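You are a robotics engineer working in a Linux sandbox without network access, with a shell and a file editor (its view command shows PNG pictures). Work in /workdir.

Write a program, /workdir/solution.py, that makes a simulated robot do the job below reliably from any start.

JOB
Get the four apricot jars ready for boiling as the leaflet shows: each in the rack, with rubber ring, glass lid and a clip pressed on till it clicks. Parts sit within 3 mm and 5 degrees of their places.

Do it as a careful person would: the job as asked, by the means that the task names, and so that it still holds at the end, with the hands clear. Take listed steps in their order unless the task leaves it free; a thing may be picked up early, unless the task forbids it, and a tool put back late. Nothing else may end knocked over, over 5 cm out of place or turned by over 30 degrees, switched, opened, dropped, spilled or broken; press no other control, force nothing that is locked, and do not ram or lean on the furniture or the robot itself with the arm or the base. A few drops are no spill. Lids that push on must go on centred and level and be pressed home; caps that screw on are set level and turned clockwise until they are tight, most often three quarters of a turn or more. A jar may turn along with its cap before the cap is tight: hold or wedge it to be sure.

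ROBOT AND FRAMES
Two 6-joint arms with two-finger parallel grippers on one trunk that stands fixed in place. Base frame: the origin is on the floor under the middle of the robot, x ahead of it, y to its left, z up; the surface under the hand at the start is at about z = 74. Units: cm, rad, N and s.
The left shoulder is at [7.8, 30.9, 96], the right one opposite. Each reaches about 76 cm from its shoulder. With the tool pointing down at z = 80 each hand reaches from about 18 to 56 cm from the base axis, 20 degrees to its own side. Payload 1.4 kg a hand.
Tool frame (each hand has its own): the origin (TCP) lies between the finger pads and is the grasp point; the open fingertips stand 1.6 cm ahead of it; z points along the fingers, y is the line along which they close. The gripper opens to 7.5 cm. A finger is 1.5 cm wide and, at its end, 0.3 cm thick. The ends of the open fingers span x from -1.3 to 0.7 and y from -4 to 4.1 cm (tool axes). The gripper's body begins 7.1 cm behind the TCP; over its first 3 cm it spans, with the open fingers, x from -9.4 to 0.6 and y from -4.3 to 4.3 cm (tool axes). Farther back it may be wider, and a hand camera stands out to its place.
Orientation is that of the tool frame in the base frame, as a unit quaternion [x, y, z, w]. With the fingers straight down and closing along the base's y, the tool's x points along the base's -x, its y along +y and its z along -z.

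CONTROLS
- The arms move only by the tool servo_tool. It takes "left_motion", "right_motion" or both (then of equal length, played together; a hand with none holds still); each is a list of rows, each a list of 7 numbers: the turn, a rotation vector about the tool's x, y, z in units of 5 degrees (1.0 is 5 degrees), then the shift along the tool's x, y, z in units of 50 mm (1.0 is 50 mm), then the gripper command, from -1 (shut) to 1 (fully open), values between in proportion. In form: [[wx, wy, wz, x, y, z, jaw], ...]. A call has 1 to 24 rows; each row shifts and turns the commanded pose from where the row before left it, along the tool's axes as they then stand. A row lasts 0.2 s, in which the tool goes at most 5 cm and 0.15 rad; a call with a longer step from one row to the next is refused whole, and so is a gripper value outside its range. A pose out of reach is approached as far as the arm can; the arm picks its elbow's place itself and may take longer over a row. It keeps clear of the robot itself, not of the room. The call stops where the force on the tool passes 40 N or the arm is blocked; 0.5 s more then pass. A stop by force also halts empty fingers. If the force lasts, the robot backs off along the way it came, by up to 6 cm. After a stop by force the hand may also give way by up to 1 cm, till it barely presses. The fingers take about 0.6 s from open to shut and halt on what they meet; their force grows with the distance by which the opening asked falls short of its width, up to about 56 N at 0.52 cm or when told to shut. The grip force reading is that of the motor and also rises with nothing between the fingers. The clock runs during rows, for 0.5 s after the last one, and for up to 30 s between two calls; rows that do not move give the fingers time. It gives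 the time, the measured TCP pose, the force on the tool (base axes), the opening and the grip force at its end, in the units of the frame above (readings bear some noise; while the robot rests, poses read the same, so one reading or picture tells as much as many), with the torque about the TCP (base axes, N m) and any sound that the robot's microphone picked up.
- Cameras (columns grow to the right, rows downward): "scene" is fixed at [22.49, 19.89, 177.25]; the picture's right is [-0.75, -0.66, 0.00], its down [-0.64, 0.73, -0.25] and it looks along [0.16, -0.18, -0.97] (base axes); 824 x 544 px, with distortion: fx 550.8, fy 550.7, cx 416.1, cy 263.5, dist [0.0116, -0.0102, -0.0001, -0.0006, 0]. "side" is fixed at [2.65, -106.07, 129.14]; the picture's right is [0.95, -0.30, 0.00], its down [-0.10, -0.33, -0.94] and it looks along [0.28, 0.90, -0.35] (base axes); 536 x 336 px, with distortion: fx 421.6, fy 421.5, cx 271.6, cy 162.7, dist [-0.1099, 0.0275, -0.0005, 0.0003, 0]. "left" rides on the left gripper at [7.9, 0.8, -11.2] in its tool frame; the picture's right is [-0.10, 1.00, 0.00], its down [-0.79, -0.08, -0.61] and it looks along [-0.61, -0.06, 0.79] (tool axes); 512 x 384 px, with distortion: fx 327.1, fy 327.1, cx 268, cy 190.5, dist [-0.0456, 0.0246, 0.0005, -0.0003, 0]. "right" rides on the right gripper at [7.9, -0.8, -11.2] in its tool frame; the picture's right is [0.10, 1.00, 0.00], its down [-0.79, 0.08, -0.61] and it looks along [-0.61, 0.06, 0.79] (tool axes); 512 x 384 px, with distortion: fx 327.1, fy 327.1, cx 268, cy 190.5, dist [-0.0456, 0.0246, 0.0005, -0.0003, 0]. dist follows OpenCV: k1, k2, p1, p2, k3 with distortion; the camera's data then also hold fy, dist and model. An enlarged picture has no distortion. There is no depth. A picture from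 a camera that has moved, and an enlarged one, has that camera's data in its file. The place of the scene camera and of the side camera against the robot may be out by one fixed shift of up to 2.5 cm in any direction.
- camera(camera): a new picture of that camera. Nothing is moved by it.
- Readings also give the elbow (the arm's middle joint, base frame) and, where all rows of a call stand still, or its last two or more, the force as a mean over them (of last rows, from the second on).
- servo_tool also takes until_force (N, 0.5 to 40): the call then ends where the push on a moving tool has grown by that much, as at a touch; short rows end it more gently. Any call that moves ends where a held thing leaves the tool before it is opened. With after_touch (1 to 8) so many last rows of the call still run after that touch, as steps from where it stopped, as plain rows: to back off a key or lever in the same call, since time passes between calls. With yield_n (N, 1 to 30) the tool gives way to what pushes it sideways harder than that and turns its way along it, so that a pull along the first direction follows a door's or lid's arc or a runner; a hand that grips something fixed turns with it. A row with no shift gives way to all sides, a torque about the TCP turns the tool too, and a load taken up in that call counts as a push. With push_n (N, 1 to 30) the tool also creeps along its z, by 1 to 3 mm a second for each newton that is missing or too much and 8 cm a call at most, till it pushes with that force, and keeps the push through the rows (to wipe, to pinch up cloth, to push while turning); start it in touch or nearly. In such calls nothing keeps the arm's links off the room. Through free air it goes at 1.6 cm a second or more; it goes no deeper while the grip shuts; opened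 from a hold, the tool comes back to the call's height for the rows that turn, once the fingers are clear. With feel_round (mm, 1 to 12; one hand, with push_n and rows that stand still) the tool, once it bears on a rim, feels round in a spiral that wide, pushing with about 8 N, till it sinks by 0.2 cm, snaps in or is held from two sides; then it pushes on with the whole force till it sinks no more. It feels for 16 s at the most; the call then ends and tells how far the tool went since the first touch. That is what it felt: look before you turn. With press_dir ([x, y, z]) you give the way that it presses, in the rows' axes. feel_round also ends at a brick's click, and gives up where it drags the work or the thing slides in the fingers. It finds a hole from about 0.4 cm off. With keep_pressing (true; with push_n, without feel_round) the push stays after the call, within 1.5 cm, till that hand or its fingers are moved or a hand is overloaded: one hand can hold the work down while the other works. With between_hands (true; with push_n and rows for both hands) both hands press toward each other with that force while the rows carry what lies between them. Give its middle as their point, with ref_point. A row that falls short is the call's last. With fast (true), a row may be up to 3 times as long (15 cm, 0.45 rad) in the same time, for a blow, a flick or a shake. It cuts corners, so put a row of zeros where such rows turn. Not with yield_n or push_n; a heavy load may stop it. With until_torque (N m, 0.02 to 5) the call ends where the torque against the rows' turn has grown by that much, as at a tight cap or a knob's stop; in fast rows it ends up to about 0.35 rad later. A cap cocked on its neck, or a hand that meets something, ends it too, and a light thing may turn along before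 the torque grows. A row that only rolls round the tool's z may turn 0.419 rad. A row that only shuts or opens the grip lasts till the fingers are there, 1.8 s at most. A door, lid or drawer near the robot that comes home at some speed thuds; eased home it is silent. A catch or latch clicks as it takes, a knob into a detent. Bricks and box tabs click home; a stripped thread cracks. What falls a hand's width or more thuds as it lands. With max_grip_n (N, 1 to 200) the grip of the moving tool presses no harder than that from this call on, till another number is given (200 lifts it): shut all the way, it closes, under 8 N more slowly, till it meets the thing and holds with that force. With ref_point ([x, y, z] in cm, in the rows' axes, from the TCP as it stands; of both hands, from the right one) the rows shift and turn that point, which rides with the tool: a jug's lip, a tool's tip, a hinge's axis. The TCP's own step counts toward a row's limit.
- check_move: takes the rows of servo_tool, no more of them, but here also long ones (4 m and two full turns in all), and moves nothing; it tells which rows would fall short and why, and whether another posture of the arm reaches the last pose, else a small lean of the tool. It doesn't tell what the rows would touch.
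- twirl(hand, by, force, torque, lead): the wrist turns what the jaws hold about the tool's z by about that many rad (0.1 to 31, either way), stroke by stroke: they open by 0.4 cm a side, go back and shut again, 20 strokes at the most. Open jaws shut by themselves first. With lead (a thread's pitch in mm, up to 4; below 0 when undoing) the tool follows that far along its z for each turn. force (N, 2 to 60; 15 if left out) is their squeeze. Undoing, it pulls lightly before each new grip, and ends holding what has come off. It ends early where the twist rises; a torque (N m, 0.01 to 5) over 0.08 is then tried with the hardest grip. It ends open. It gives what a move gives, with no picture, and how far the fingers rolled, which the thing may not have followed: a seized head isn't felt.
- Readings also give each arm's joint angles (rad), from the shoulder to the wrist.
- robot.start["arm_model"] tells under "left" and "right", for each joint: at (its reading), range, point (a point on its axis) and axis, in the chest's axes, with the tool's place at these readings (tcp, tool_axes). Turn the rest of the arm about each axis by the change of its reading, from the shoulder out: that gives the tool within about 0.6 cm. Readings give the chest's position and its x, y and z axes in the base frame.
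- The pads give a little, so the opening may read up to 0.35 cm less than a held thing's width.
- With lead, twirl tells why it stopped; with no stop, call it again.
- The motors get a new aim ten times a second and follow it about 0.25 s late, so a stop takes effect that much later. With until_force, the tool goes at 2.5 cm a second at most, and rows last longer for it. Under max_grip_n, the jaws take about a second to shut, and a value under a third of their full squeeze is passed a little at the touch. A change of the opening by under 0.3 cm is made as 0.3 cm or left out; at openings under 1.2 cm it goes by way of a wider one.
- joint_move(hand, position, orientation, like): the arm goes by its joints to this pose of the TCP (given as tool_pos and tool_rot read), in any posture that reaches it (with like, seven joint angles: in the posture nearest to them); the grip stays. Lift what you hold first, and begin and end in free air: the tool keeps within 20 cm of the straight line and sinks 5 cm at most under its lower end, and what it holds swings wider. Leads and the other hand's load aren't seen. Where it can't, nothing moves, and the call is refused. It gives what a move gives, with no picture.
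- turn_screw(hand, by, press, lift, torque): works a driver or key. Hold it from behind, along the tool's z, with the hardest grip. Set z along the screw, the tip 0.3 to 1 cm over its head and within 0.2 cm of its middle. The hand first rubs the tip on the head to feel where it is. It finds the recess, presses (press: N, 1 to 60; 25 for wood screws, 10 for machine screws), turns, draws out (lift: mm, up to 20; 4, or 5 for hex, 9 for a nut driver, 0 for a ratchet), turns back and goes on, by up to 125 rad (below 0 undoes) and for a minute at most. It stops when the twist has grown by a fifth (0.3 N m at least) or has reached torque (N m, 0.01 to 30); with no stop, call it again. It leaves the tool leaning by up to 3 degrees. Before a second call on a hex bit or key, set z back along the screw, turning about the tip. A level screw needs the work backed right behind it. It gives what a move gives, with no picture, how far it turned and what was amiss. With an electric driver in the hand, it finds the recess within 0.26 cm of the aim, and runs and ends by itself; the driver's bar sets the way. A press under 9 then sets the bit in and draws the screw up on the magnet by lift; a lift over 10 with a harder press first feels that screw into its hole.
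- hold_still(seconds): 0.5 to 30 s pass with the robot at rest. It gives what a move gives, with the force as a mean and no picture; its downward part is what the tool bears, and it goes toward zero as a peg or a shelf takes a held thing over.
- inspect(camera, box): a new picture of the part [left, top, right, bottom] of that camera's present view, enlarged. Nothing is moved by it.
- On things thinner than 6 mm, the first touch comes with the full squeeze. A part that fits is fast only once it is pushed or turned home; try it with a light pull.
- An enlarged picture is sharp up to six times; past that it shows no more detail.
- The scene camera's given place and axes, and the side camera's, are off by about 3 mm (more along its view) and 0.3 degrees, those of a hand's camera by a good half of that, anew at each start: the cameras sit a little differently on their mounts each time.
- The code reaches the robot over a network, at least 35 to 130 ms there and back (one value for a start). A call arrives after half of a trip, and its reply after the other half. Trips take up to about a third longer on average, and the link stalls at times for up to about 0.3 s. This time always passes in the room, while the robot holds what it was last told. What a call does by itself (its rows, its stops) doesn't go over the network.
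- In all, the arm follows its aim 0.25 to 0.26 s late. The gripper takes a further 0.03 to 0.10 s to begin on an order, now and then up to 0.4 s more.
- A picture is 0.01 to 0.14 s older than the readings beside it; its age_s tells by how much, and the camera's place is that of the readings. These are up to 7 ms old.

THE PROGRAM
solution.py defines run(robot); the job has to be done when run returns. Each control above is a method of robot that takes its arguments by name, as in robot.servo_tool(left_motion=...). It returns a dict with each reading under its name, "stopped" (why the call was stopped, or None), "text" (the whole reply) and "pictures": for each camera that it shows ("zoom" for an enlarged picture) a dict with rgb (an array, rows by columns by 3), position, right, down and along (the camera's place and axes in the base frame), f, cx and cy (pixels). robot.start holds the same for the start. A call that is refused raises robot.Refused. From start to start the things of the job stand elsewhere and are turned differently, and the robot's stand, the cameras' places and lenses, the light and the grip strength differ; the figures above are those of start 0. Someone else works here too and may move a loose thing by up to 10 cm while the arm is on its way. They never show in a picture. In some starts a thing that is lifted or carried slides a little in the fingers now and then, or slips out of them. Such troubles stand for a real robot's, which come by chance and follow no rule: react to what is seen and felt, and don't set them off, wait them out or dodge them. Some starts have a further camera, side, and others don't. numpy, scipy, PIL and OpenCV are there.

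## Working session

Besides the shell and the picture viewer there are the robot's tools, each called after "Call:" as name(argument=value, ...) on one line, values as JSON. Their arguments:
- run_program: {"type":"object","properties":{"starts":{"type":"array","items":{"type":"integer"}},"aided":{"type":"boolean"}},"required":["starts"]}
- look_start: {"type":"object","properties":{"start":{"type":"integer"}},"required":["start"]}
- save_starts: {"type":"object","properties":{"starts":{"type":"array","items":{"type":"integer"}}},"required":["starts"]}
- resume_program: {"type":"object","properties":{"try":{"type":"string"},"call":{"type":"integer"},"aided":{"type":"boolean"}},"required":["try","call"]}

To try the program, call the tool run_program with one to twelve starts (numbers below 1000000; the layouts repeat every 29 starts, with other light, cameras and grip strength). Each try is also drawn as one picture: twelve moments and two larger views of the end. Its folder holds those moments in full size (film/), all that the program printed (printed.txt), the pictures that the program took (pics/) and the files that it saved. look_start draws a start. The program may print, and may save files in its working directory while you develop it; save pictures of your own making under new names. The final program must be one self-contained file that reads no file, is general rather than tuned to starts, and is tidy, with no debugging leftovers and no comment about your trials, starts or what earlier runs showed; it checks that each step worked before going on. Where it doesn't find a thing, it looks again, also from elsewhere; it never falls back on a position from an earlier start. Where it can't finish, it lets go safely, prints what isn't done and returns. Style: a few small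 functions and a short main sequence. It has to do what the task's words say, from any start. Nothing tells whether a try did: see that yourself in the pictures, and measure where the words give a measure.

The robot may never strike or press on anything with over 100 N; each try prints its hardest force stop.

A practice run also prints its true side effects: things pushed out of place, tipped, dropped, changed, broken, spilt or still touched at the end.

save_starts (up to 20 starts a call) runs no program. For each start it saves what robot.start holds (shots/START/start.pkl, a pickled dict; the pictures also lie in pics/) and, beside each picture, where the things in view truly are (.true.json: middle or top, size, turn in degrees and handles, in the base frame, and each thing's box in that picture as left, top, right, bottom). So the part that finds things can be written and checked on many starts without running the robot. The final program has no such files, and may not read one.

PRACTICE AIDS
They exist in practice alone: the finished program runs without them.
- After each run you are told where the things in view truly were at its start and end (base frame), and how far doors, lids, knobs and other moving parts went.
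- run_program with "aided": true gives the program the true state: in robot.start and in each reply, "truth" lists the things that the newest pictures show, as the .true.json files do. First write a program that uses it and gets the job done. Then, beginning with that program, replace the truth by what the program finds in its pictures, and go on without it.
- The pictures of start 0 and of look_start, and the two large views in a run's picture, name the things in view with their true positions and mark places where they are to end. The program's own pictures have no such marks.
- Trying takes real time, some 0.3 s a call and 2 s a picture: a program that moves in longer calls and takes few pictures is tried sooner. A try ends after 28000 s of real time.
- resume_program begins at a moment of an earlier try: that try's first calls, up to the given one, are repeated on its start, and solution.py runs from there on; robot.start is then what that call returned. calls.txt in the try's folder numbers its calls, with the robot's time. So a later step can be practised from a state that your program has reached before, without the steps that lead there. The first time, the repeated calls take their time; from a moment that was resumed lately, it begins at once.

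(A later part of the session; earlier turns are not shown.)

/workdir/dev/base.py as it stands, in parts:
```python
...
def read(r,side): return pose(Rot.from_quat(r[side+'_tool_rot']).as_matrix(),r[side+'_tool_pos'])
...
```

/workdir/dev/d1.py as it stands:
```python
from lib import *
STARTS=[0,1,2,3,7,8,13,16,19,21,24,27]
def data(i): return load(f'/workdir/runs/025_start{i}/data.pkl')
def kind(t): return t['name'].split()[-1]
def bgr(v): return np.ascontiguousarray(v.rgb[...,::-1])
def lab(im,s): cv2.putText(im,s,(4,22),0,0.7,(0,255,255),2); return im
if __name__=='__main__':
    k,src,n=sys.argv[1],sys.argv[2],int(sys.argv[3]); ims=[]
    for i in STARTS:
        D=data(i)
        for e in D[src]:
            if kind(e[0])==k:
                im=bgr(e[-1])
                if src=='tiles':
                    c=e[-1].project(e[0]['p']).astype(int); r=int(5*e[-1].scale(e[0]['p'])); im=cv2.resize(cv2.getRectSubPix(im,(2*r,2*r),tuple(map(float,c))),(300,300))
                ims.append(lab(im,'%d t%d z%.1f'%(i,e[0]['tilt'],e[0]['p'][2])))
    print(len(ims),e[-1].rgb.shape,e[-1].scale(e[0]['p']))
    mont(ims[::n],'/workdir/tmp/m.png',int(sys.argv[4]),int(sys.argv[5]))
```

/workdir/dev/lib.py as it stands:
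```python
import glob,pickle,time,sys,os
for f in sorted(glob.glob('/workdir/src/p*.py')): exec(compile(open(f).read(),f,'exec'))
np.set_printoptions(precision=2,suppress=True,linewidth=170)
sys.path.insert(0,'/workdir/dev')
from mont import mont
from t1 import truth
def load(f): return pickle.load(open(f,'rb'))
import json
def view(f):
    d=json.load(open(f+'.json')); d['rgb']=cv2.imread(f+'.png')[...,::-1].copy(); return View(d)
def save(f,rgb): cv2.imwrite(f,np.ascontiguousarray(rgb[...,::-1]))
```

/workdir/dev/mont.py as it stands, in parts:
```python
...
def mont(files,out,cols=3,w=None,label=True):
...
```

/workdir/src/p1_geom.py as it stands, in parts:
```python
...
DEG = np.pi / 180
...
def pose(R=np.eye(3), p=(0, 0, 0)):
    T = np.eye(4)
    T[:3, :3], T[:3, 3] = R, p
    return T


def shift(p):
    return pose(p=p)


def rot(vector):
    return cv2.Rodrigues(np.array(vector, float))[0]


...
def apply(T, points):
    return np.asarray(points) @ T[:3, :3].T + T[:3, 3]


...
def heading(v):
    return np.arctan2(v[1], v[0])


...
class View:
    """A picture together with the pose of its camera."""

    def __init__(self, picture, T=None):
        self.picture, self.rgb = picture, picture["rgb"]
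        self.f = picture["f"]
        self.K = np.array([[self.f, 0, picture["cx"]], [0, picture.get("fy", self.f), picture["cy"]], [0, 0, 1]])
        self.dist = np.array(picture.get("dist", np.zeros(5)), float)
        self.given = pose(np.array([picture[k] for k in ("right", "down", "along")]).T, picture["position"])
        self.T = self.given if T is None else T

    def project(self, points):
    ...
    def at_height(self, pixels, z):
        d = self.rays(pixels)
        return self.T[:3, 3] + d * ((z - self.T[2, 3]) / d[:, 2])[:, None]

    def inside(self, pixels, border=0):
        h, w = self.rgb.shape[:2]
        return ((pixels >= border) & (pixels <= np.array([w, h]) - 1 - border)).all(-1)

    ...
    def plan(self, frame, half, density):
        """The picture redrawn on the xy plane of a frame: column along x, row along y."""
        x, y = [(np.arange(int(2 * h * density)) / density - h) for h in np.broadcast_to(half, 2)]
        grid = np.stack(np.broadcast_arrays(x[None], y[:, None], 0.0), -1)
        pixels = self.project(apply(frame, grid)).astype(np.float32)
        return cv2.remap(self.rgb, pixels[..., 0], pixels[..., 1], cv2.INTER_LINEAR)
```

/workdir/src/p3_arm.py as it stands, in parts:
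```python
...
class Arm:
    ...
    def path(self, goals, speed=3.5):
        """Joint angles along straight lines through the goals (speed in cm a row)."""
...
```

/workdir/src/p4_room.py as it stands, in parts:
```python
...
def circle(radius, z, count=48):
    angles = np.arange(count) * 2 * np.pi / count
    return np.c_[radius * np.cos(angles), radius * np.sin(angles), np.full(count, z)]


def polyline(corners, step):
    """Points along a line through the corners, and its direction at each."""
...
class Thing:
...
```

View /workdir/tmp/m.png

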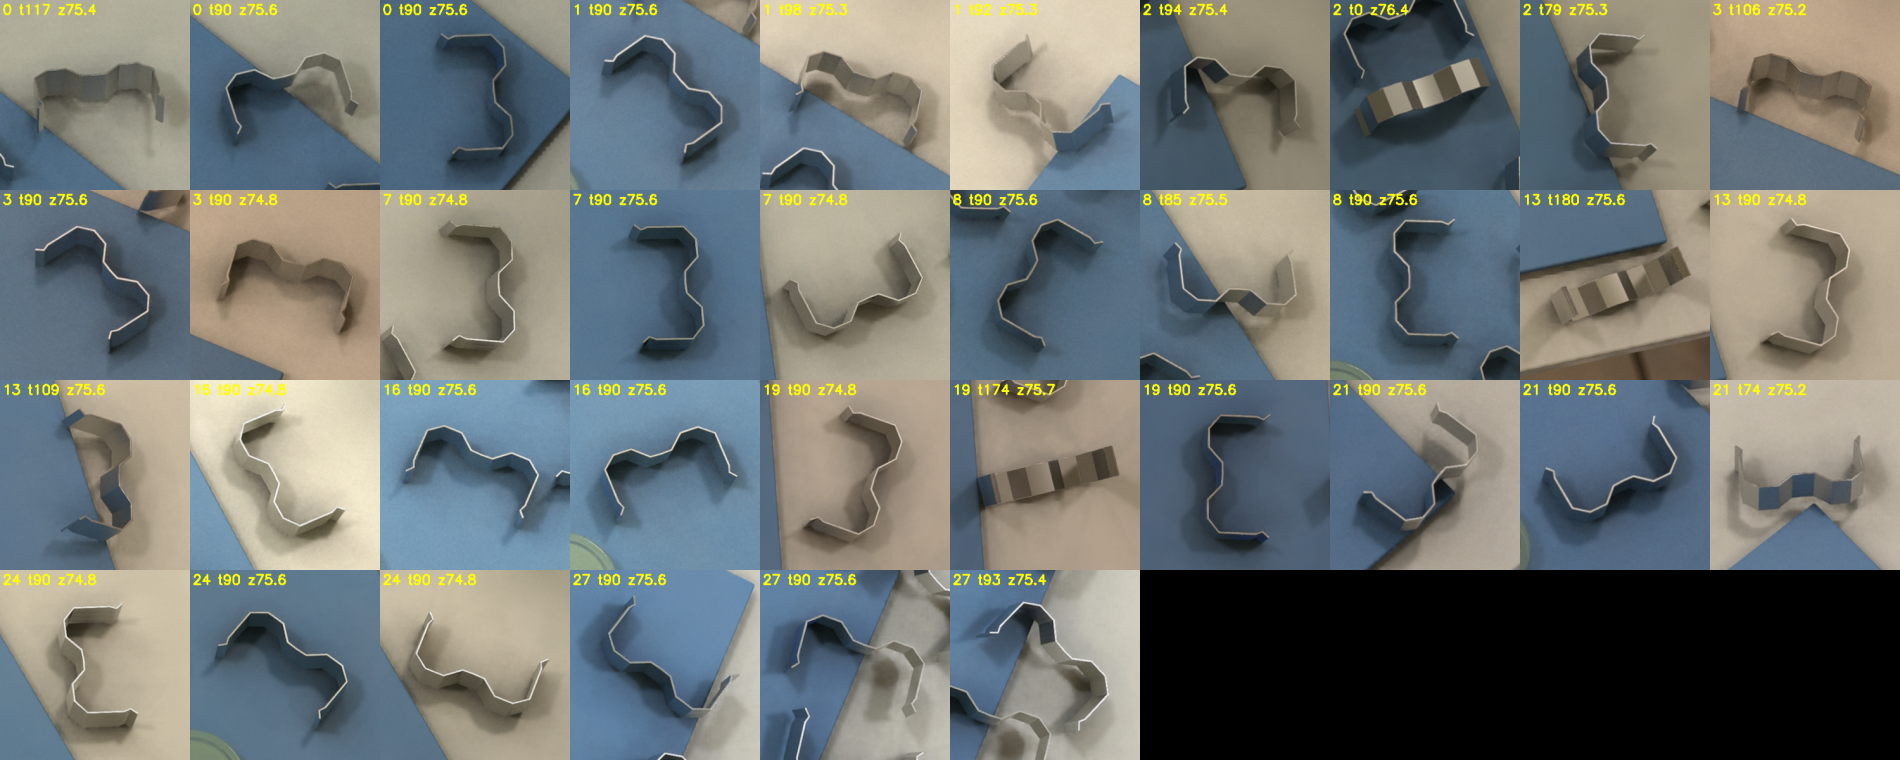

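```bash
cd /workdir; python dev/d1.py clip hand 2 6 300; cp tmp/m.png tmp/m1.png; python dev/d1.py jar hand 4 6 300; cp tmp/m.png tmp/m2.png;  python dev/d1.py ring hand 8 6 300; cp tmp/m.png tmp/m3.png; python dev/d1.py lid hand 7 6 300; python -c "
import cv2,numpy as np
cv2.imwrite('tmp/m.png',np.vstack([cv2.imread('tmp/'+f+'.png') for f in ('m1','m2','m3','m')]))"
```

```text
36 (384, 512, 3) 33.28443919140152
46 (384, 512, 3) 33.28443919140152
47 (384, 512, 3) 33.28443919140152
42 (384, 512, 3) 33.28443919140152
```

View /workdir/tmp/m.png

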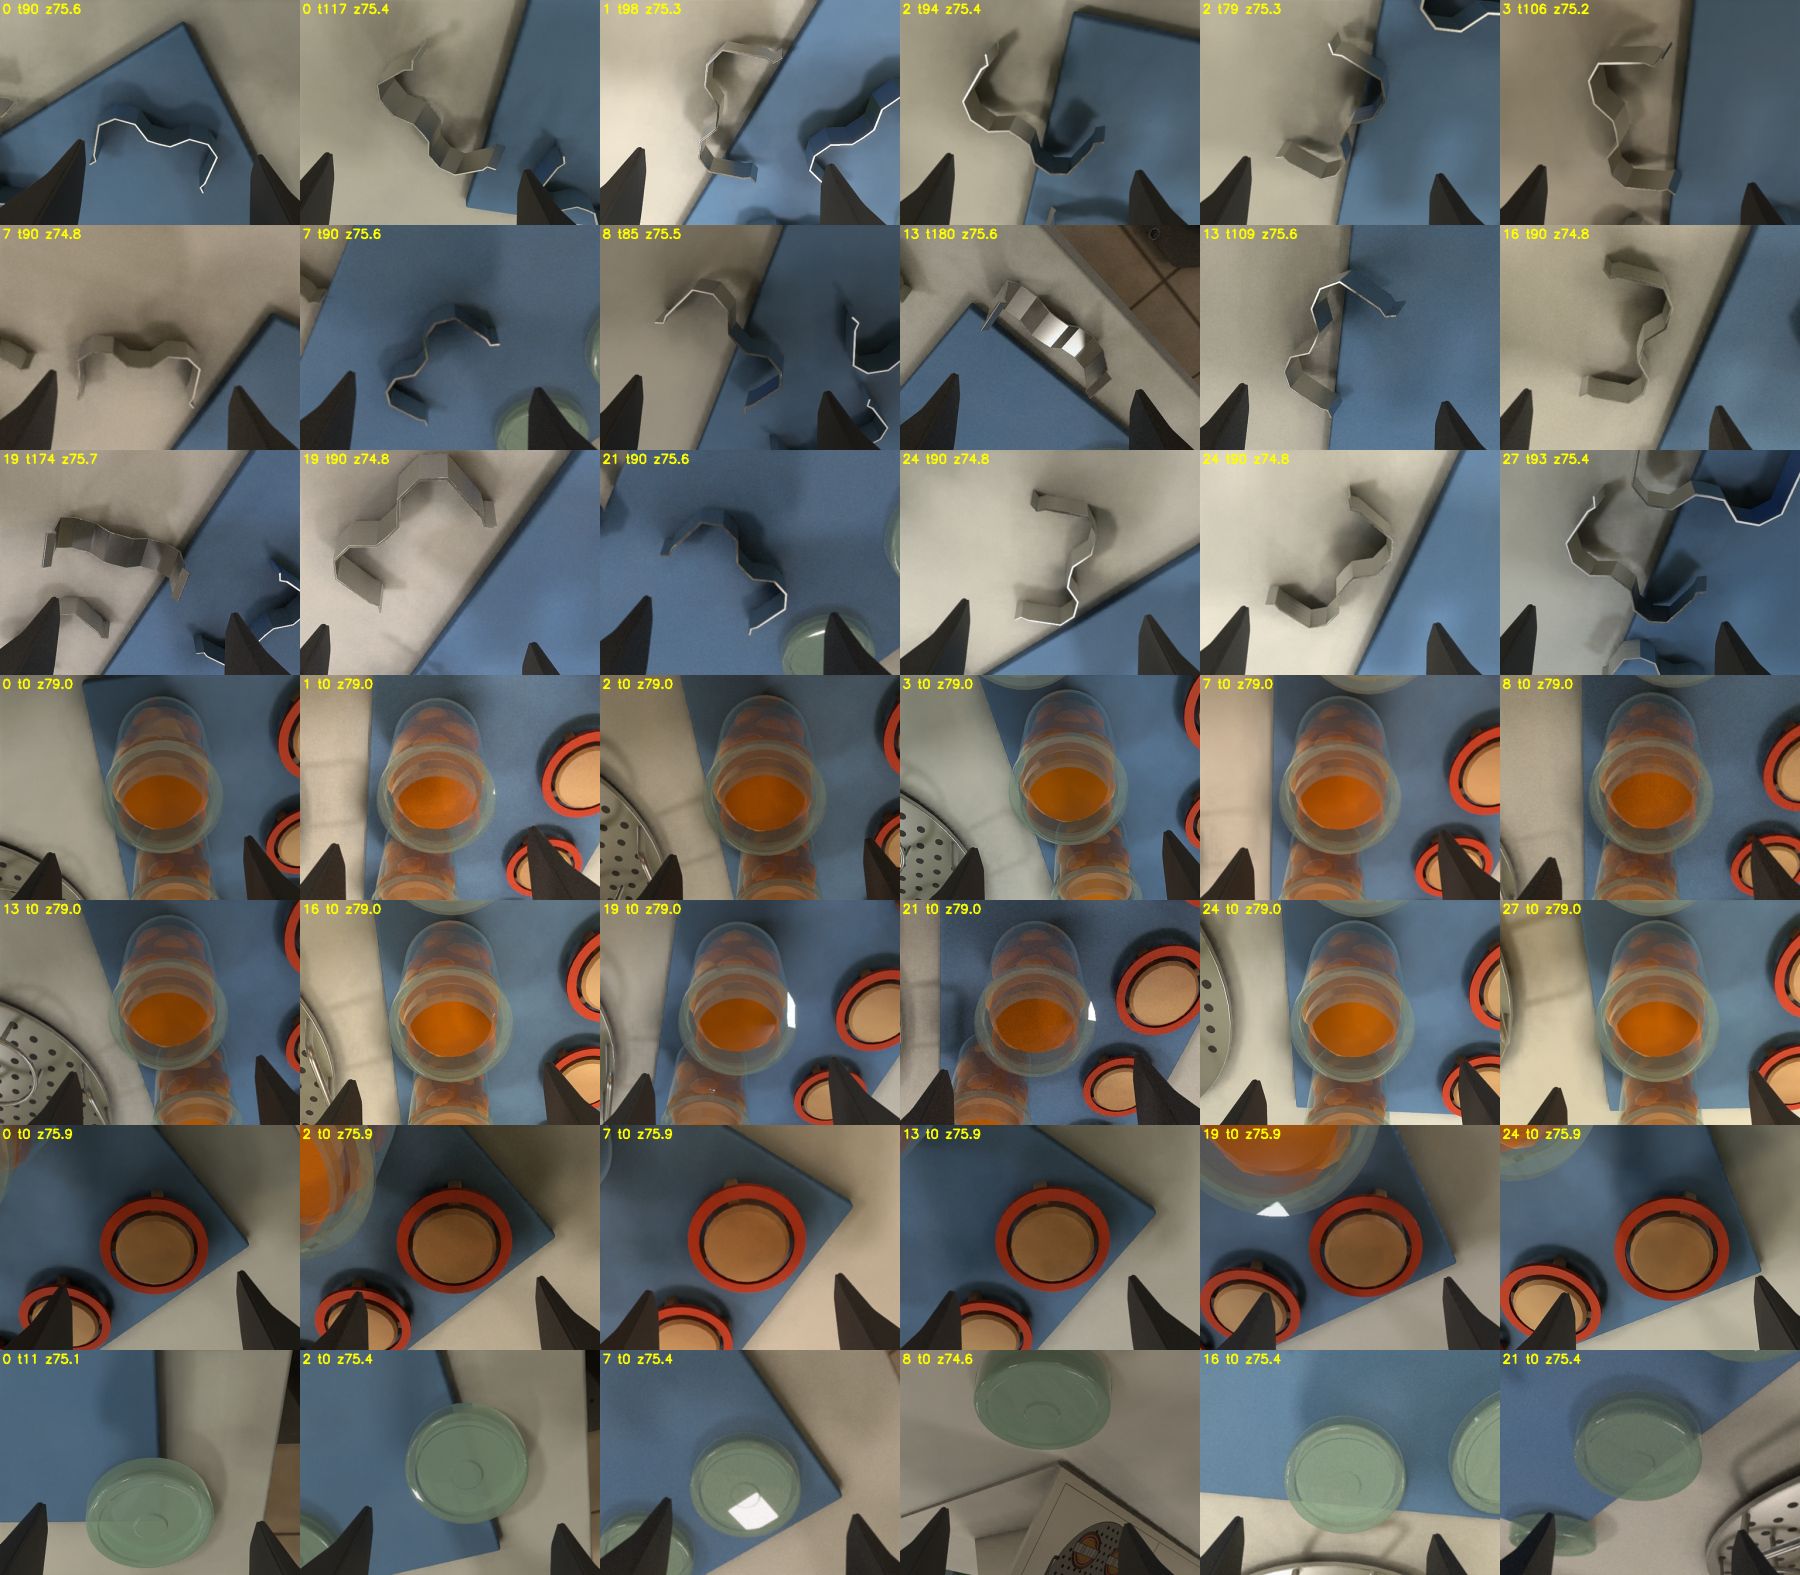

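```bash
cd /workdir; cat > src/p5_see.py <<'EOF'


# ---------------------------------------------------------------- fitting outlines to pictures

# Round edges: radius, height, and which way the two faces beside the edge look (0: seen through glass).
ROUND_EDGES = {
    "jar": [(2.0, 8.4, 0, 0), (2.3, 8.4, 0, 0), (RIM, 7.5, 1, 1), (RIM, 7.0, 1, -1), (2.4, 6.2, 0, 0), (2.4, 0.5, 1, -1)],
    "ring": [(RIM, 0.15, 1, 1), (RIM, -0.15, 1, -1), (RING_HOLE, 0.15, -1, 1), (RING_HOLE, -0.15, -1, -1)],
    "lid": [(RIM, 0.6, 1, 1), (RIM, -0.6, 1, -1)],
}
WALLS = {"jar": [(2.8, 0.4, 6.3), (2.4, 0.5, 6.2)], "ring": [], "lid": [(RIM, -0.5, 0.5)]}
# Where a thing's colour has to show, and where it must not.
PAINT = {
    "jar": (np.concatenate([circle(1.5, z, 8) for z in (1.5, 3.5, 6.0)]), circle(4.2, 3.5, 16)),
    "ring": (circle(2.62, 0.1, 24), np.r_[circle(3.5, 0, 12), circle(1.4, 0, 12)]),
    "lid": (np.r_[circle(2.4, 0.5, 16), circle(1.2, 0.5, 8)], circle(3.9, 0, 16)),
}
RANDOM = np.random.default_rng(0)


def ramp(value, low, high):
    return np.clip((value - low) / (high - low), 0, 1)


def tint(rgb, kind, white):
    """How much each pixel has the colour of that kind of thing, from 0 to 1."""
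    r, g, b = np.moveaxis(np.log(cv2.GaussianBlur(np.float32(rgb), (0, 0), 0.8) + 8) - np.float32(white), -1, 0)
    if kind == "jar":
        return ramp(r - b, 0.3, 0.6) * ramp(r - g, 0.1, 0.25) * ramp(g - b - 0.35 * (r - g), -0.02, 0.1)
    if kind == "ring":
        return ramp(r - g, 0.35, 0.6) * ramp(g - b - 0.35 * (r - g), 0.05, -0.08)
    if kind == "lid":
        return ramp(g - (r + b) / 2, 0.06, 0.12) * ramp(g - b, -0.05, 0.03) * ramp(g - b, 0.45, 0.3) * ramp(g - r, 0.0, 0.08)
    if kind == "mat":
        return ramp(b - r, 0.3, 0.45) * ramp(b - g, 0.08, 0.16)
    return np.zeros_like(r)


def edges(rgb):
    """Sharp edges as vectors at twice their angle, faint ones nearly as long as strong ones."""
    logs = cv2.GaussianBlur(np.log(np.float32(rgb) + 20), (0, 0), 0.9)
    gx, gy = [cv2.Sobel(logs, cv2.CV_32F, *order) for order in ((1, 0), (0, 1))]
    field = cv2.GaussianBlur(np.dstack([(gy * gy - gx * gx).sum(2), -2 * (gx * gy).sum(2)]), (0, 0), 0.8)
    energy = norm(field, axis=2)
    field /= (cv2.dilate(energy, np.ones((5, 5))) + 6 * np.median(energy) + 1e-4)[..., None]
    return field - cv2.GaussianBlur(field, (0, 0), 4)


def outline(kind, eye):
    """Points and directions of the edges seen from an eye, in the thing's own frame."""
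    if kind == "clip":
        lines = [polyline(CLIP + Y * y, 0.3) for y in (-STRIP, STRIP)]
        lines += [polyline(np.array([fold - Y * STRIP, fold + Y * STRIP]), 0.8) for fold in CLIP]
    else:
        lines = []
        for radius, z, side, face in ROUND_EDGES[kind]:
            points, out = circle(radius, z), circle(1, 0)
            seen = (side * ((eye - points) * out).sum(1) >= 0) | (face * (eye[2] - z) > 0)
            lines.append((points[seen], np.cross(Z, out)[seen]))
        for radius, low, high in WALLS[kind]:
            if norm(eye[:2]) > 1.5 * radius:
                for sign in (1, -1):
                    foot = rot(Z * (heading(eye) + sign * np.arccos(radius / norm(eye[:2])))) @ X * radius
                    lines.append(polyline(np.array([foot + Z * low, foot + Z * high]), 0.5))
    return [np.concatenate(part) for part in zip(*lines)]


def marks(view, kind, T):
    """Points of a thing at T with what the picture should hold there: two edge terms and the colour."""
    points, along = outline(kind, apply(inv(T), view.T[:3, 3]))
    step = view.project(apply(T, points + 0.05 * along)) - view.project(apply(T, points))
    length, angle = norm(step, axis=1), 2 * heading(step.T)
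    terms = np.c_[np.cos(angle), np.sin(angle), np.zeros(len(angle))] * (length / length.sum())[:, None]
    for paint, weight in zip(PAINT.get(kind, ()), (0.25, -0.1)):
        points, terms = np.r_[points, paint], np.r_[terms, np.tile(Z * weight / len(paint), (len(paint), 1))]
    return points, np.float32(terms)


def features(view, kind, blur):
    """The picture's edges and colour, blurred by so many pixels."""
    if "edges" not in view.cache:
        view.cache["edges"] = edges(view.rgb)
    if kind not in view.cache:
        view.cache[kind] = tint(view.rgb, kind, view.white)
    blur = round(max(blur, 0.7), 1)
    if (kind, blur) not in view.cache:
        both = np.dstack([view.cache["edges"] * (1 + blur / 2), view.cache[kind]])
        view.cache[kind, blur] = cv2.GaussianBlur(np.float32(both), (0, 0), blur)
    return view.cache[kind, blur]


def fit(view, kind, T, spread, axes=np.eye(3), reach=0.2):
    """The pose near T that suits the picture best. spread: how far it may be turned and shifted, in the given axes."""
    middle, spread = SHAPE[kind].mean(0), np.asarray(spread, float)
    centre, scale = apply(T, middle), view.scale(apply(T, middle))

    def poses(x):
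        R = Rotation.from_rotvec(x[:, :3] @ axes.T).as_matrix() @ T[:3, :3]
        return R, centre + x[:, 3:] @ axes.T - R @ middle

    mean, root = np.zeros(6), np.diag(spread)
    for blur in np.repeat(np.geomspace(reach, 0.035, 3), 6):
        points, terms = marks(view, kind, pose(*[part[0] for part in poses(mean[None])]))
        x = mean + np.r_[np.zeros((1, 6)), RANDOM.standard_normal((159, 6))] @ root.T
        R, p = poses(x)
        pixels = np.float32(view.project(points @ R.transpose(0, 2, 1) + p[:, None]))
        found = cv2.remap(features(view, kind, blur * scale), pixels, None, cv2.INTER_LINEAR)
        scores = found.reshape(len(x), -1) @ terms.ravel()
        best = np.argsort(0.002 * ((x / spread) ** 2).sum(1) - scores)[:16]
        moves, mean = x[best] - mean, x[best].mean(0)
        root = np.linalg.cholesky(0.75 * moves.T @ moves / len(best) + 0.15 * root @ root.T)
    return Thing(kind, pose(*[part[0] for part in poses(x[best[:1]])]), scores[best[0]])


def rests(kind):
    """The ways in which a thing can lie on a level top."""
    if kind == "clip":
        return ([rot(Z * yaw * DEG) @ rot(X * roll * DEG) for yaw in range(0, 360, 12) for roll in (68, 90, 112)]
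                + [rot(Z * yaw * DEG) @ rot(X * roll * DEG) for yaw in range(0, 180, 12) for roll in (0, 180)])
    return [np.eye(3)] + [rot(Z * yaw * DEG) @ rot(Y * np.pi / 2) for yaw in range(0, 360, 15) if kind == "jar"]


def resting(kind, R, spot):
    points = SHAPE[kind] @ R.T
    return pose(R, spot - np.r_[points.mean(0)[:2], points[:, 2].min()])


def search(view, kind, guesses, within, spread, keep=3):
    """Slide each guessed pose over the picture by up to so many cm, then fit the best of them."""
    centre = apply(guesses[0], SHAPE[kind].mean(0))
    step = 0.16 * view.scale(centre)
    size, free = 41, int(within / 0.16)
    grid = np.stack(np.meshgrid(*[np.arange(-size - free, size + free + 1)] * 2), -1) * step + view.project(centre)
    patch = cv2.remap(features(view, kind, 1.1 * step), np.float32(grid), None, cv2.INTER_LINEAR)
    found = []
    for T in guesses:
        points, terms = marks(view, kind, T)
        cells = np.clip(np.round((view.project(apply(T, points)) - view.project(centre)) / step).astype(int), -size, size) + size
        template = np.zeros((2 * size + 1, 2 * size + 1, 3), np.float32)
        np.add.at(template, (cells[:, 1], cells[:, 0]), terms)
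        _, score, _, place = cv2.minMaxLoc(cv2.matchTemplate(patch, template, cv2.TM_CCORR))
        middle = apply(T, SHAPE[kind].mean(0))
        found.append((score, shift(view.at_height(view.project(middle) + (np.array(place) - free) * step, middle[2])[0] - middle) @ T))
    found.sort(key=lambda f: -f[0])
    return max((fit(view, kind, T, spread) for _, T in found[:keep]), key=lambda thing: thing.score)
EOF
python - <<'EOF'
s=open('/workdir/src/p1_geom.py').read()
s=s.replace('''    def __init__(self, picture, T=None):
        self.picture, self.rgb = picture, picture["rgb"]
''','''    def __init__(self, picture, T=None, white=(0, 0, 0)):
        self.picture, self.rgb, self.white, self.cache = picture, picture["rgb"], white, {}
''')
open('/workdir/src/p1_geom.py','w').write(s)
EOF
cat > dev/d2.py <<'EOF'
from d1 import *
def whiteof(v,rack):
    P=v.plan(rack,8,4).reshape(-1,3).astype(float); P=P[(P.max(1)>40)&(P.max(1)<245)]
    l=np.log(P+8); return np.median(l-l.mean(1,keepdims=True),0)
def draw(v,th,im=None,col=(0,255,0)):
    im=bgr(v) if im is None else im
    p,_=outline(th.kind,apply(inv(th.T),v.T[:3,3]))
    for q in v.project(apply(th.T,p)): cv2.circle(im,tuple(int(c) for c in q*8),6,col,-1,cv2.LINE_AA,3)
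    return im
def whites(i,D):
    W={'scene':whiteof(D['wide'],D['rack'])}
    for s in ('left','right'):
        f=[f[:-4] for f in sorted(glob.glob(f'/workdir/runs/025_start{i}/pics/*_{s}.png'))][1:]
        W[s]=whiteof(view(f[-1]),D['rack']) if f else W['scene']
    return W
def bbc(th):
    return apply(th.T,{'jar':Z*4.2,'clip':-Z*0.87}.get(th.kind,0*Z))
if __name__=='__main__':
    k,src=sys.argv[1:3]; ims=[]; rows=[]; t0=time.time()
    for i in STARTS:
        D=data(i); W=whites(i,D)
        for e in D[src]:
            t=e[0]
            if kind(t)!=k: continue
            v=View(e[-1].picture,e[-1].T,W['scene' if src=='tiles' else e[1]])
            spot=np.r_[t['p'][:2]+RANDOM.uniform(-1,1,2),75.75 if k=='ring' else 74.5]
            th=search(v,k,[resting(k,R,spot) for R in rests(k)],2.5,[0.15,0.15,0.1,0.2,0.2,0.4])
            d=bbc(th)-t['p']; rows.append((i,*d,th.tilt/DEG-t['tilt'],th.score,t['tilt']))
            im=draw(v,th); c=v.project(th.middle); r=int((6 if k=='jar' else 4.5)*v.scale(th.middle))
            ims.append(lab(cv2.resize(cv2.getRectSubPix(im,(2*r,2*r),tuple(map(float,c))),(300,300),interpolation=cv2.INTER_AREA),'%d s%.2f dt%.0f dz%.1f'%(i,th.score,rows[-1][4],d[2])))
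    rows=np.array(rows); print(k,src,len(rows),'time',(time.time()-t0)/len(rows)); print(' med',np.median(rows[:,1:6],0),'sd',rows[:,1:6].std(0),'min score',np.sort(rows[:,5])[:4])
    bad=np.argsort(-(np.abs(rows[:,4])/10+norm(rows[:,1:4],axis=1)))[:12]; print(rows[bad[:4]])
    mont([ims[b] for b in bad],f'/workdir/tmp/{k}_{src}.png',6)
EOF
for k in clip jar lid ring; do python dev/d2.py $k hand & python dev/d2.py $k tiles; wait; done
```

```text
clip hand 36 time 0.4966624445385403
 med [ 0.04 -0.15 -0.24 -0.08  0.31] sd [ 0.94  0.83  0.42 23.55  0.09] min score [0.1  0.1  0.12 0.14]
[[  13.      0.83    0.67    0.58 -102.1     0.16  109.  ]
 [   2.     -2.13    1.35    0.32  -84.64    0.12   94.  ]
 [  27.      2.84   -1.66    0.33   33.51    0.17   90.  ]
 [   1.      2.73    3.01    0.02   19.86    0.1    92.  ]]
clip tiles 36 time 0.5031278199619718
 med [-0.09  0.03  0.08 -0.15  0.26] sd [ 0.48  0.83  0.53 32.4   0.08] min score [0.12 0.13 0.13 0.17]
[[  19.     -0.55    1.8     0.27 -165.55    0.18  174.  ]
 [   3.     -0.07    0.29    0.47  -66.91    0.23   90.  ]
 [  13.     -0.43    1.35    0.18  -44.27    0.13  109.  ]
 [  24.     -1.14    1.59    0.61   26.38    0.21   90.  ]]
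jar hand 46 time 0.23667531946431036
 med [ 1.79  0.18 -0.57 21.59  0.32] sd [ 0.55  0.8   0.43 19.2   0.06] min score [0.14 0.18 0.19 0.19]
[[19.    3.19  5.21 -0.9  85.15  0.18  0.  ]
 [19.    0.41  0.26 -1.8  93.32  0.19  0.  ]
 [ 1.    2.29  0.21 -2.19 76.42  0.22  0.  ]
 [ 8.    2.54 -0.36  0.07 75.05  0.14  0.  ]]
jar tiles 48 time 0.2949378589789073
 med [ 0.59  0.19 -0.41 14.37  0.4 ] sd [ 0.75  0.29  0.54 20.4   0.08] min score [0.12 0.17 0.18 0.23]
[[ 24.     4.38   0.43  -1.14  99.71   0.12   0.  ]
 [  0.    -0.59  -0.09   1.95 -82.26   0.32  89.  ]
 [ 24.     1.58   0.16  -0.58  25.42   0.39   0.  ]
 [ 16.     1.43   0.18  -1.05  22.72   0.39   0.  ]]
lid hand 42 time 0.06297872747693743
 med [ 0.    0.06 -0.44  1.08  0.5 ] sd [0.53 0.64 0.36 5.33 0.12] min score [0.24 0.24 0.26 0.29]
[[ 0.   -0.57  0.74 -0.68 19.17  0.34  0.  ]
 [ 7.    1.46  1.2  -1.15  7.78  0.38  0.  ]
 [ 0.    0.41  2.14  0.1  -4.18  0.56 11.  ]
 [ 8.    0.09 -0.06 -0.76 16.44  0.37  0.  ]]
lid tiles 48 time 0.10904758671919505
 med [ 0.02 -0.03 -0.57  4.53  0.4 ] sd [0.19 0.15 0.33 8.95 0.1 ] min score [0.26 0.26 0.26 0.27]
[[ 7.   -0.07 -0.02 -0.81 22.41  0.31  0.  ]
 [ 7.   -0.09 -0.02 -0.74 22.45  0.31  0.  ]
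 [13.   -0.11 -0.   -0.66 21.86  0.28  0.  ]
 [19.   -0.05  0.04 -0.69 21.59  0.34  0.  ]]
ring hand 47 time 0.06556543898075184
 med [-0.12  0.28 -0.    0.76  0.48] sd [0.37 0.17 0.17 0.73 0.04] min score [0.35 0.44 0.45 0.46]
[[ 8.    2.11  0.85  0.7   5.26  0.35  0.  ]
 [24.   -0.31  0.61  0.11  1.96  0.5   0.  ]
 [ 3.    0.02  0.62 -0.3   1.02  0.49  0.  ]
 [24.   -0.21  0.53  0.01  2.01  0.48  0.  ]]
ring tiles 48 time 0.10823411742846172
 med [ 0.03  0.01 -0.05  0.45  0.61] sd [0.22 0.19 0.12 0.98 0.11] min score [0.05 0.22 0.51 0.52]
[[24.    1.33  1.26 -0.09  2.02  0.05  0.  ]
 [ 8.   -0.15  0.04 -0.48  2.74  0.63  0.  ]
 [16.   -0.12 -0.08 -0.39  2.27  0.67  0.  ]
 [ 1.    0.03  0.04 -0.17  4.13  0.68  0.  ]]
```

```bash
cd /workdir; python -c "
import cv2,numpy as np
cv2.imwrite('tmp/m.png',np.vstack([cv2.imread('tmp/'+f+'.png')[:300] for f in ('jar_hand','jar_tiles','lid_hand','lid_tiles')]+[cv2.imread('tmp/clip_hand.png')]))"
```

```text
(no output)
```

View /workdir/tmp/m.png

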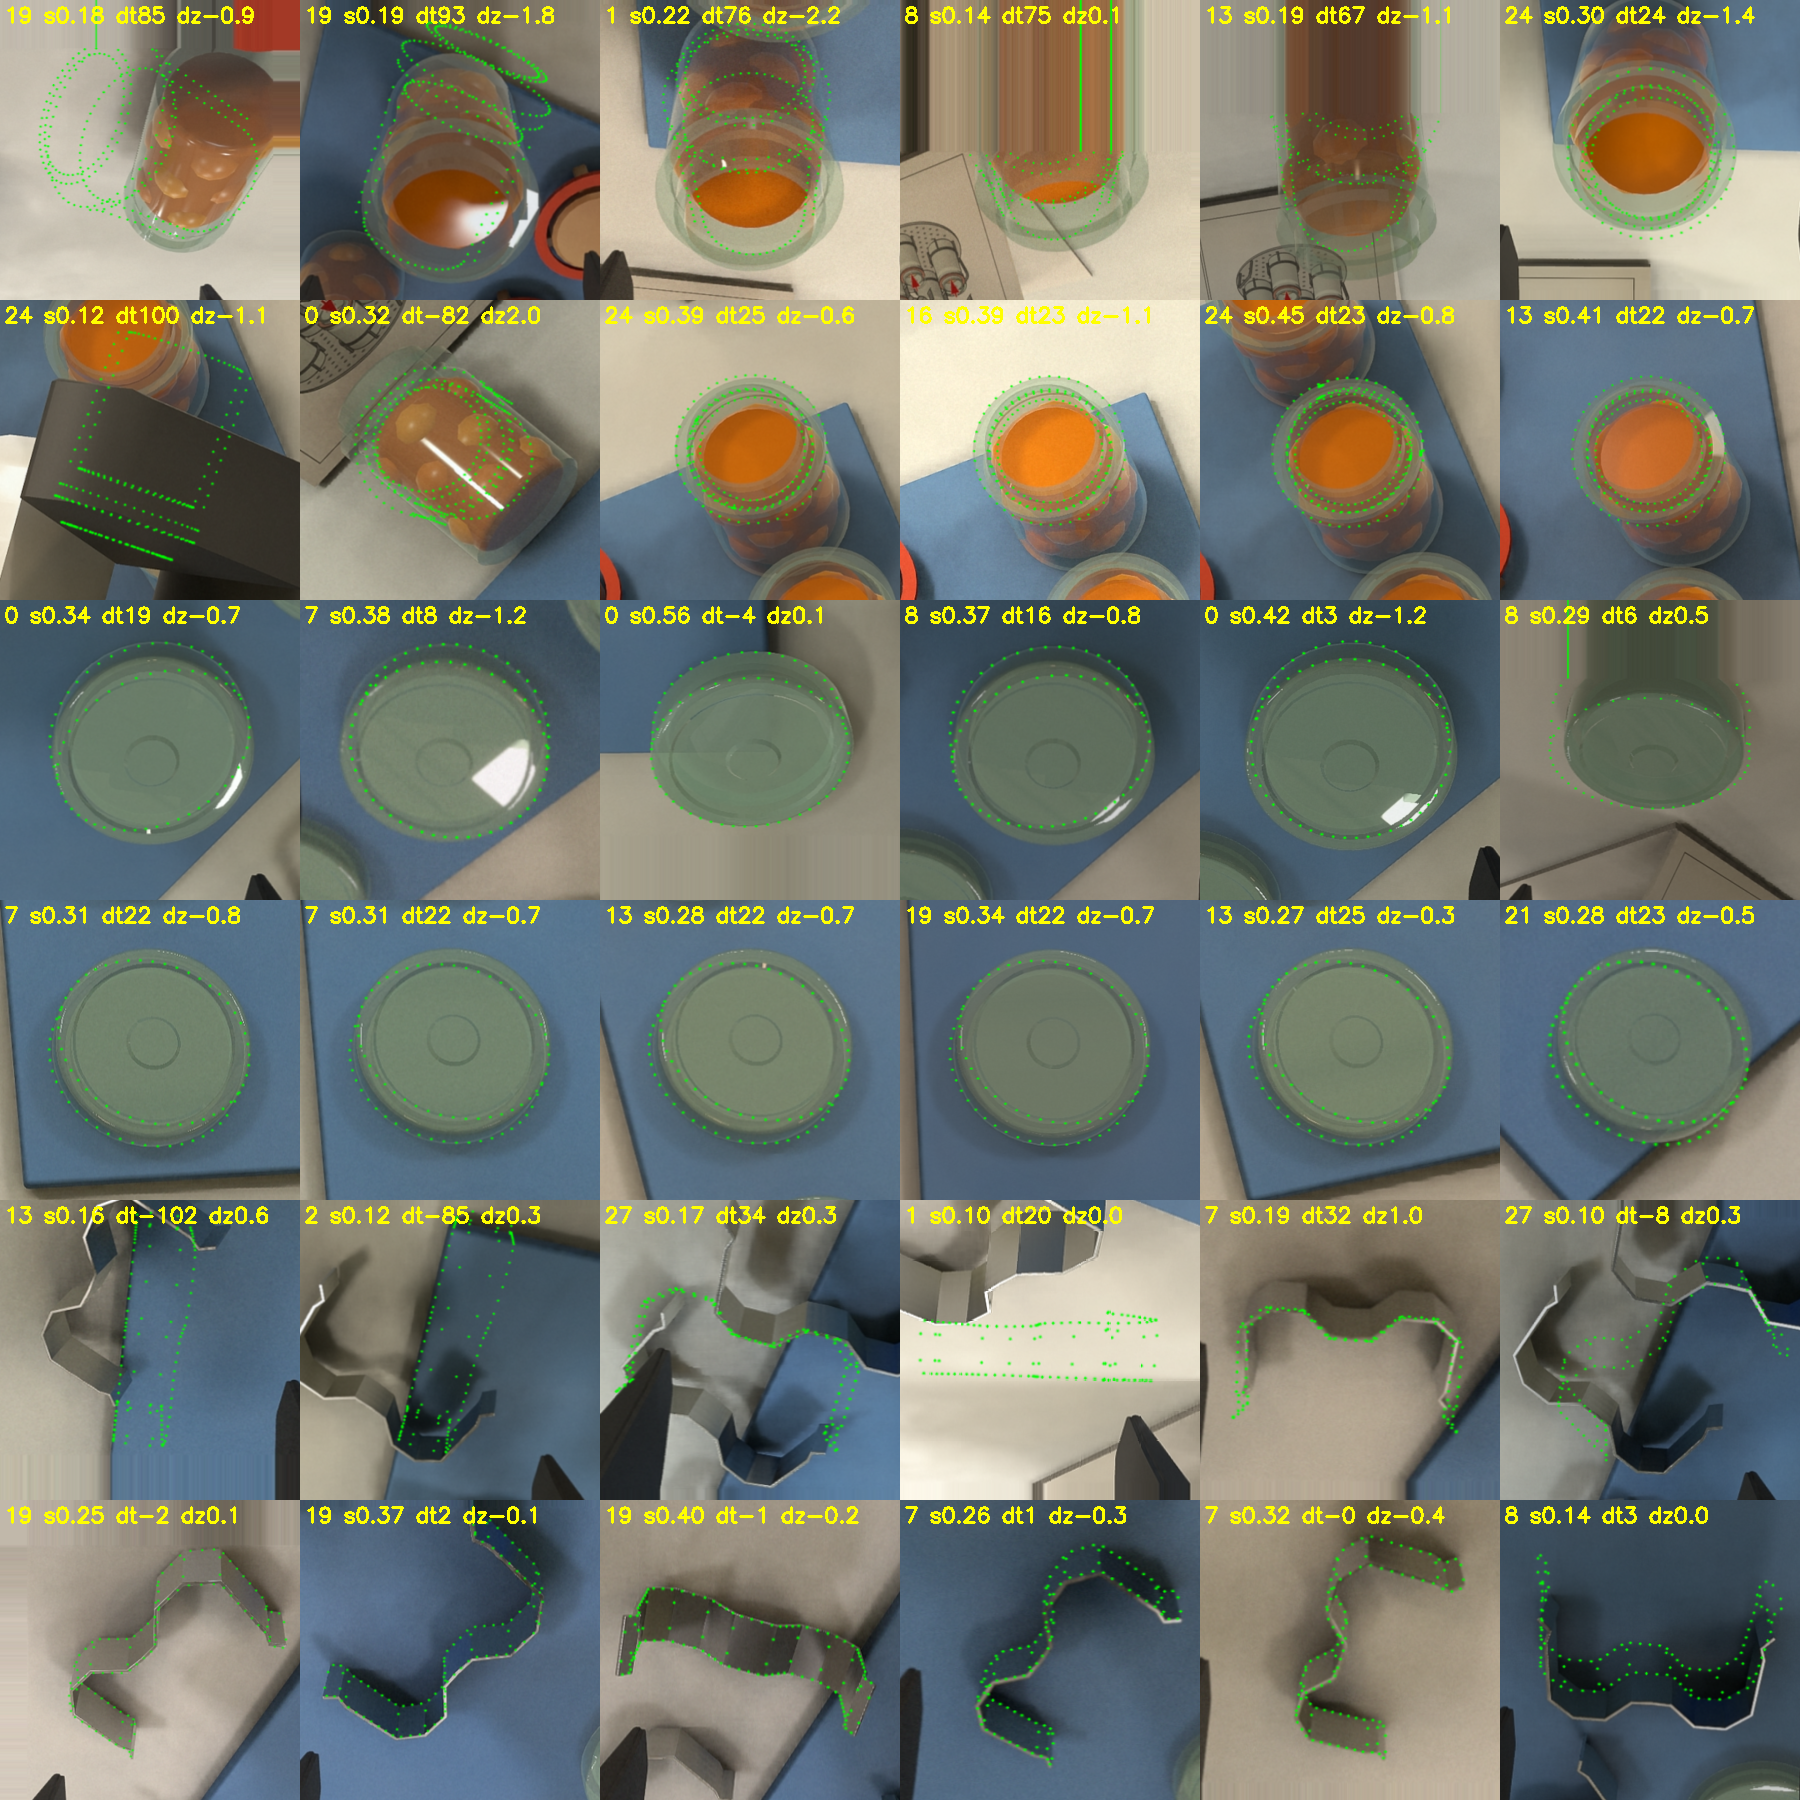

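```bash
cd /workdir; cat > dev/d3.py <<'EOF'
from d2 import *
k=sys.argv[1]; rs=np.arange(0.3,3.3,0.02); zs=np.arange(-0.4,9,0.04) if k=='jar' else np.arange(-1.2,1.2,0.02)
acc=np.zeros((len(zs),len(rs),3)); n=0
for i in STARTS:
    D=data(i); W=whites(i,D)
    for src in ('hand','tiles'):
      for e in D[src]:
        t=e[0]
        if kind(t)!=k or t['tilt']>0: continue
        v=View(e[-1].picture,e[-1].T,W['scene' if src=='tiles' else e[1]])
        T=shift(t['p']-(Z*4.2 if k=='jar' else 0))
        if not v.inside(v.project(apply(T,SHAPE[k]))).all(): continue
        th=search(v,k,[T],1.0,[0.002,0.002,0.002,0.1,0.1,0.12 if src=='hand' else 0.01],1)
        if norm(th.T[:3,3]-T[:3,3])>0.8: continue
        F=features(v,k,0.7)[...,:2]; eye=apply(inv(th.T),v.T[:3,3]); h=heading(eye)
        for c,angs in enumerate([np.linspace(-0.7,0.7,9),np.r_[np.linspace(1.1,2.0,5),-np.linspace(1.1,2.0,5)],np.pi+np.linspace(-0.7,0.7,9)]):
            for a in angs+h:
                P=np.stack(np.broadcast_arrays(rs[None]*np.cos(a),rs[None]*np.sin(a),zs[:,None]),-1)
                q=v.project(apply(th.T,P)); d=v.project(apply(th.T,P+0.05*np.array([-np.sin(a),np.cos(a),0])))-q; an=2*np.arctan2(d[...,1],d[...,0])
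                f=cv2.remap(np.ascontiguousarray(F),np.float32(q),None,1); acc[...,c]+=(f[...,0]*np.cos(an)+f[...,1]*np.sin(an))/len(angs)
        n+=1
acc/=n; print(n,acc.max((0,1)))
m=acc.mean(2); pk=(m==cv2.dilate(m,np.ones((9,7))))&(m>0.08)
for a,b in sorted(zip(*np.nonzero(pk)),key=lambda p:-m[p])[:16]: print('r %.2f z %.2f'%(rs[b],zs[a]),'mean %.2f near/side/far'%m[a,b],acc[a,b])
im=np.uint8(np.clip(acc/0.5,0,1)*255)[::-1]; im=cv2.resize(im,None,fx=3,fy=3,interpolation=0); cv2.imwrite(f'/workdir/tmp/rz_{k}.png',im)
EOF
python dev/d3.py jar > tmp/o1 & python dev/d3.py lid > tmp/o2; wait; cat tmp/o1 tmp/o2; python dev/d3.py ring; python - <<'EOF'
import sys; sys.path.insert(0,'/workdir/dev')
from d1 import *
D=data(16); ims=[cv2.imread(f'/workdir/tmp/rz_{k}.png') for k in ('jar','lid')]
ims+=[cv2.resize(bgr([e for e in D['hand'] if kind(e[0])==k][1][-1])[:,90:422],None,fx=1.6,fy=1.6) for k in ('jar','lid')]
mont(ims,'/workdir/tmp/m.png',4)
EOF
```

```text
31 [0.21 0.21 0.21]
r 2.90 z 7.48 mean 0.17 near/side/far [0.14 0.21 0.17]
r 1.96 z 8.44 mean 0.16 near/side/far [0.2  0.14 0.14]
r 2.92 z 7.08 mean 0.14 near/side/far [0.12 0.2  0.09]
r 1.96 z 6.56 mean 0.12 near/side/far [0.08 0.14 0.14]
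r 2.46 z 7.24 mean 0.11 near/side/far [0.13 0.09 0.11]
r 2.44 z 6.96 mean 0.11 near/side/far [0.15 0.1  0.07]
r 2.36 z 6.16 mean 0.10 near/side/far [0.19 0.05 0.06]
r 2.76 z 0.20 mean 0.09 near/side/far [0.18 0.08 0.03]
r 1.94 z 7.96 mean 0.09 near/side/far [0.06 0.11 0.1 ]
r 2.06 z 5.44 mean 0.09 near/side/far [0.06 0.06 0.16]
r 2.10 z 7.40 mean 0.09 near/side/far [0.1  0.01 0.16]
r 3.10 z 6.36 mean 0.08 near/side/far [0.07 0.03 0.16]
62 [0.29 0.3  0.47]
r 2.88 z 0.60 mean 0.31 near/side/far [0.2  0.29 0.44]
r 0.80 z 0.60 mean 0.27 near/side/far [0.25 0.26 0.31]
r 0.72 z 0.76 mean 0.25 near/side/far [0.23 0.22 0.31]
r 2.30 z 0.58 mean 0.23 near/side/far [0.25 0.22 0.21]
r 2.38 z 0.76 mean 0.19 near/side/far [0.25 0.11 0.22]
r 2.40 z 0.20 mean 0.17 near/side/far [0.17 0.17 0.19]
r 2.90 z -0.56 mean 0.13 near/side/far [0.21 0.15 0.03]
r 2.48 z -0.60 mean 0.12 near/side/far [0.25 0.1  0.  ]
r 2.58 z -0.26 mean 0.10 near/side/far [ 0.28 -0.05  0.08]
r 2.68 z 0.00 mean 0.10 near/side/far [ 0.27 -0.08  0.1 ]
r 2.70 z 0.94 mean 0.09 near/side/far [ 0.   -0.04  0.3 ]
r 2.52 z 1.12 mean 0.09 near/side/far [ 0.2  -0.04  0.11]
r 2.98 z -0.12 mean 0.08 near/side/far [ 0.17  0.1  -0.01]
r 3.12 z 0.24 mean 0.08 near/side/far [ 0.16 -0.08  0.17]
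93 [0.59 0.64 0.65]
r 2.90 z 0.14 mean 0.59 near/side/far [0.47 0.64 0.65]
r 2.34 z 0.14 mean 0.52 near/side/far [0.58 0.53 0.45]
r 2.10 z 0.26 mean 0.41 near/side/far [0.54 0.36 0.33]
r 1.90 z 0.48 mean 0.27 near/side/far [0.5  0.28 0.04]
r 1.98 z 0.68 mean 0.18 near/side/far [ 0.37 -0.04  0.21]
r 2.78 z -0.46 mean 0.09 near/side/far [ 0.35 -0.11  0.04]
r 2.52 z 0.64 mean 0.09 near/side/far [ 0.27 -0.13  0.14]
r 2.14 z -0.40 mean 0.09 near/side/far [ 0.24  0.05 -0.02]
r 2.70 z -0.68 mean 0.09 near/side/far [ 0.28 -0.11  0.1 ]
r 2.16 z 1.14 mean 0.09 near/side/far [0.09 0.04 0.13]
r 3.10 z 0.68 mean 0.08 near/side/far [ 0.31 -0.07  0.  ]
r 2.34 z 0.90 mean 0.08 near/side/far [ 0.13 -0.01  0.12]
```

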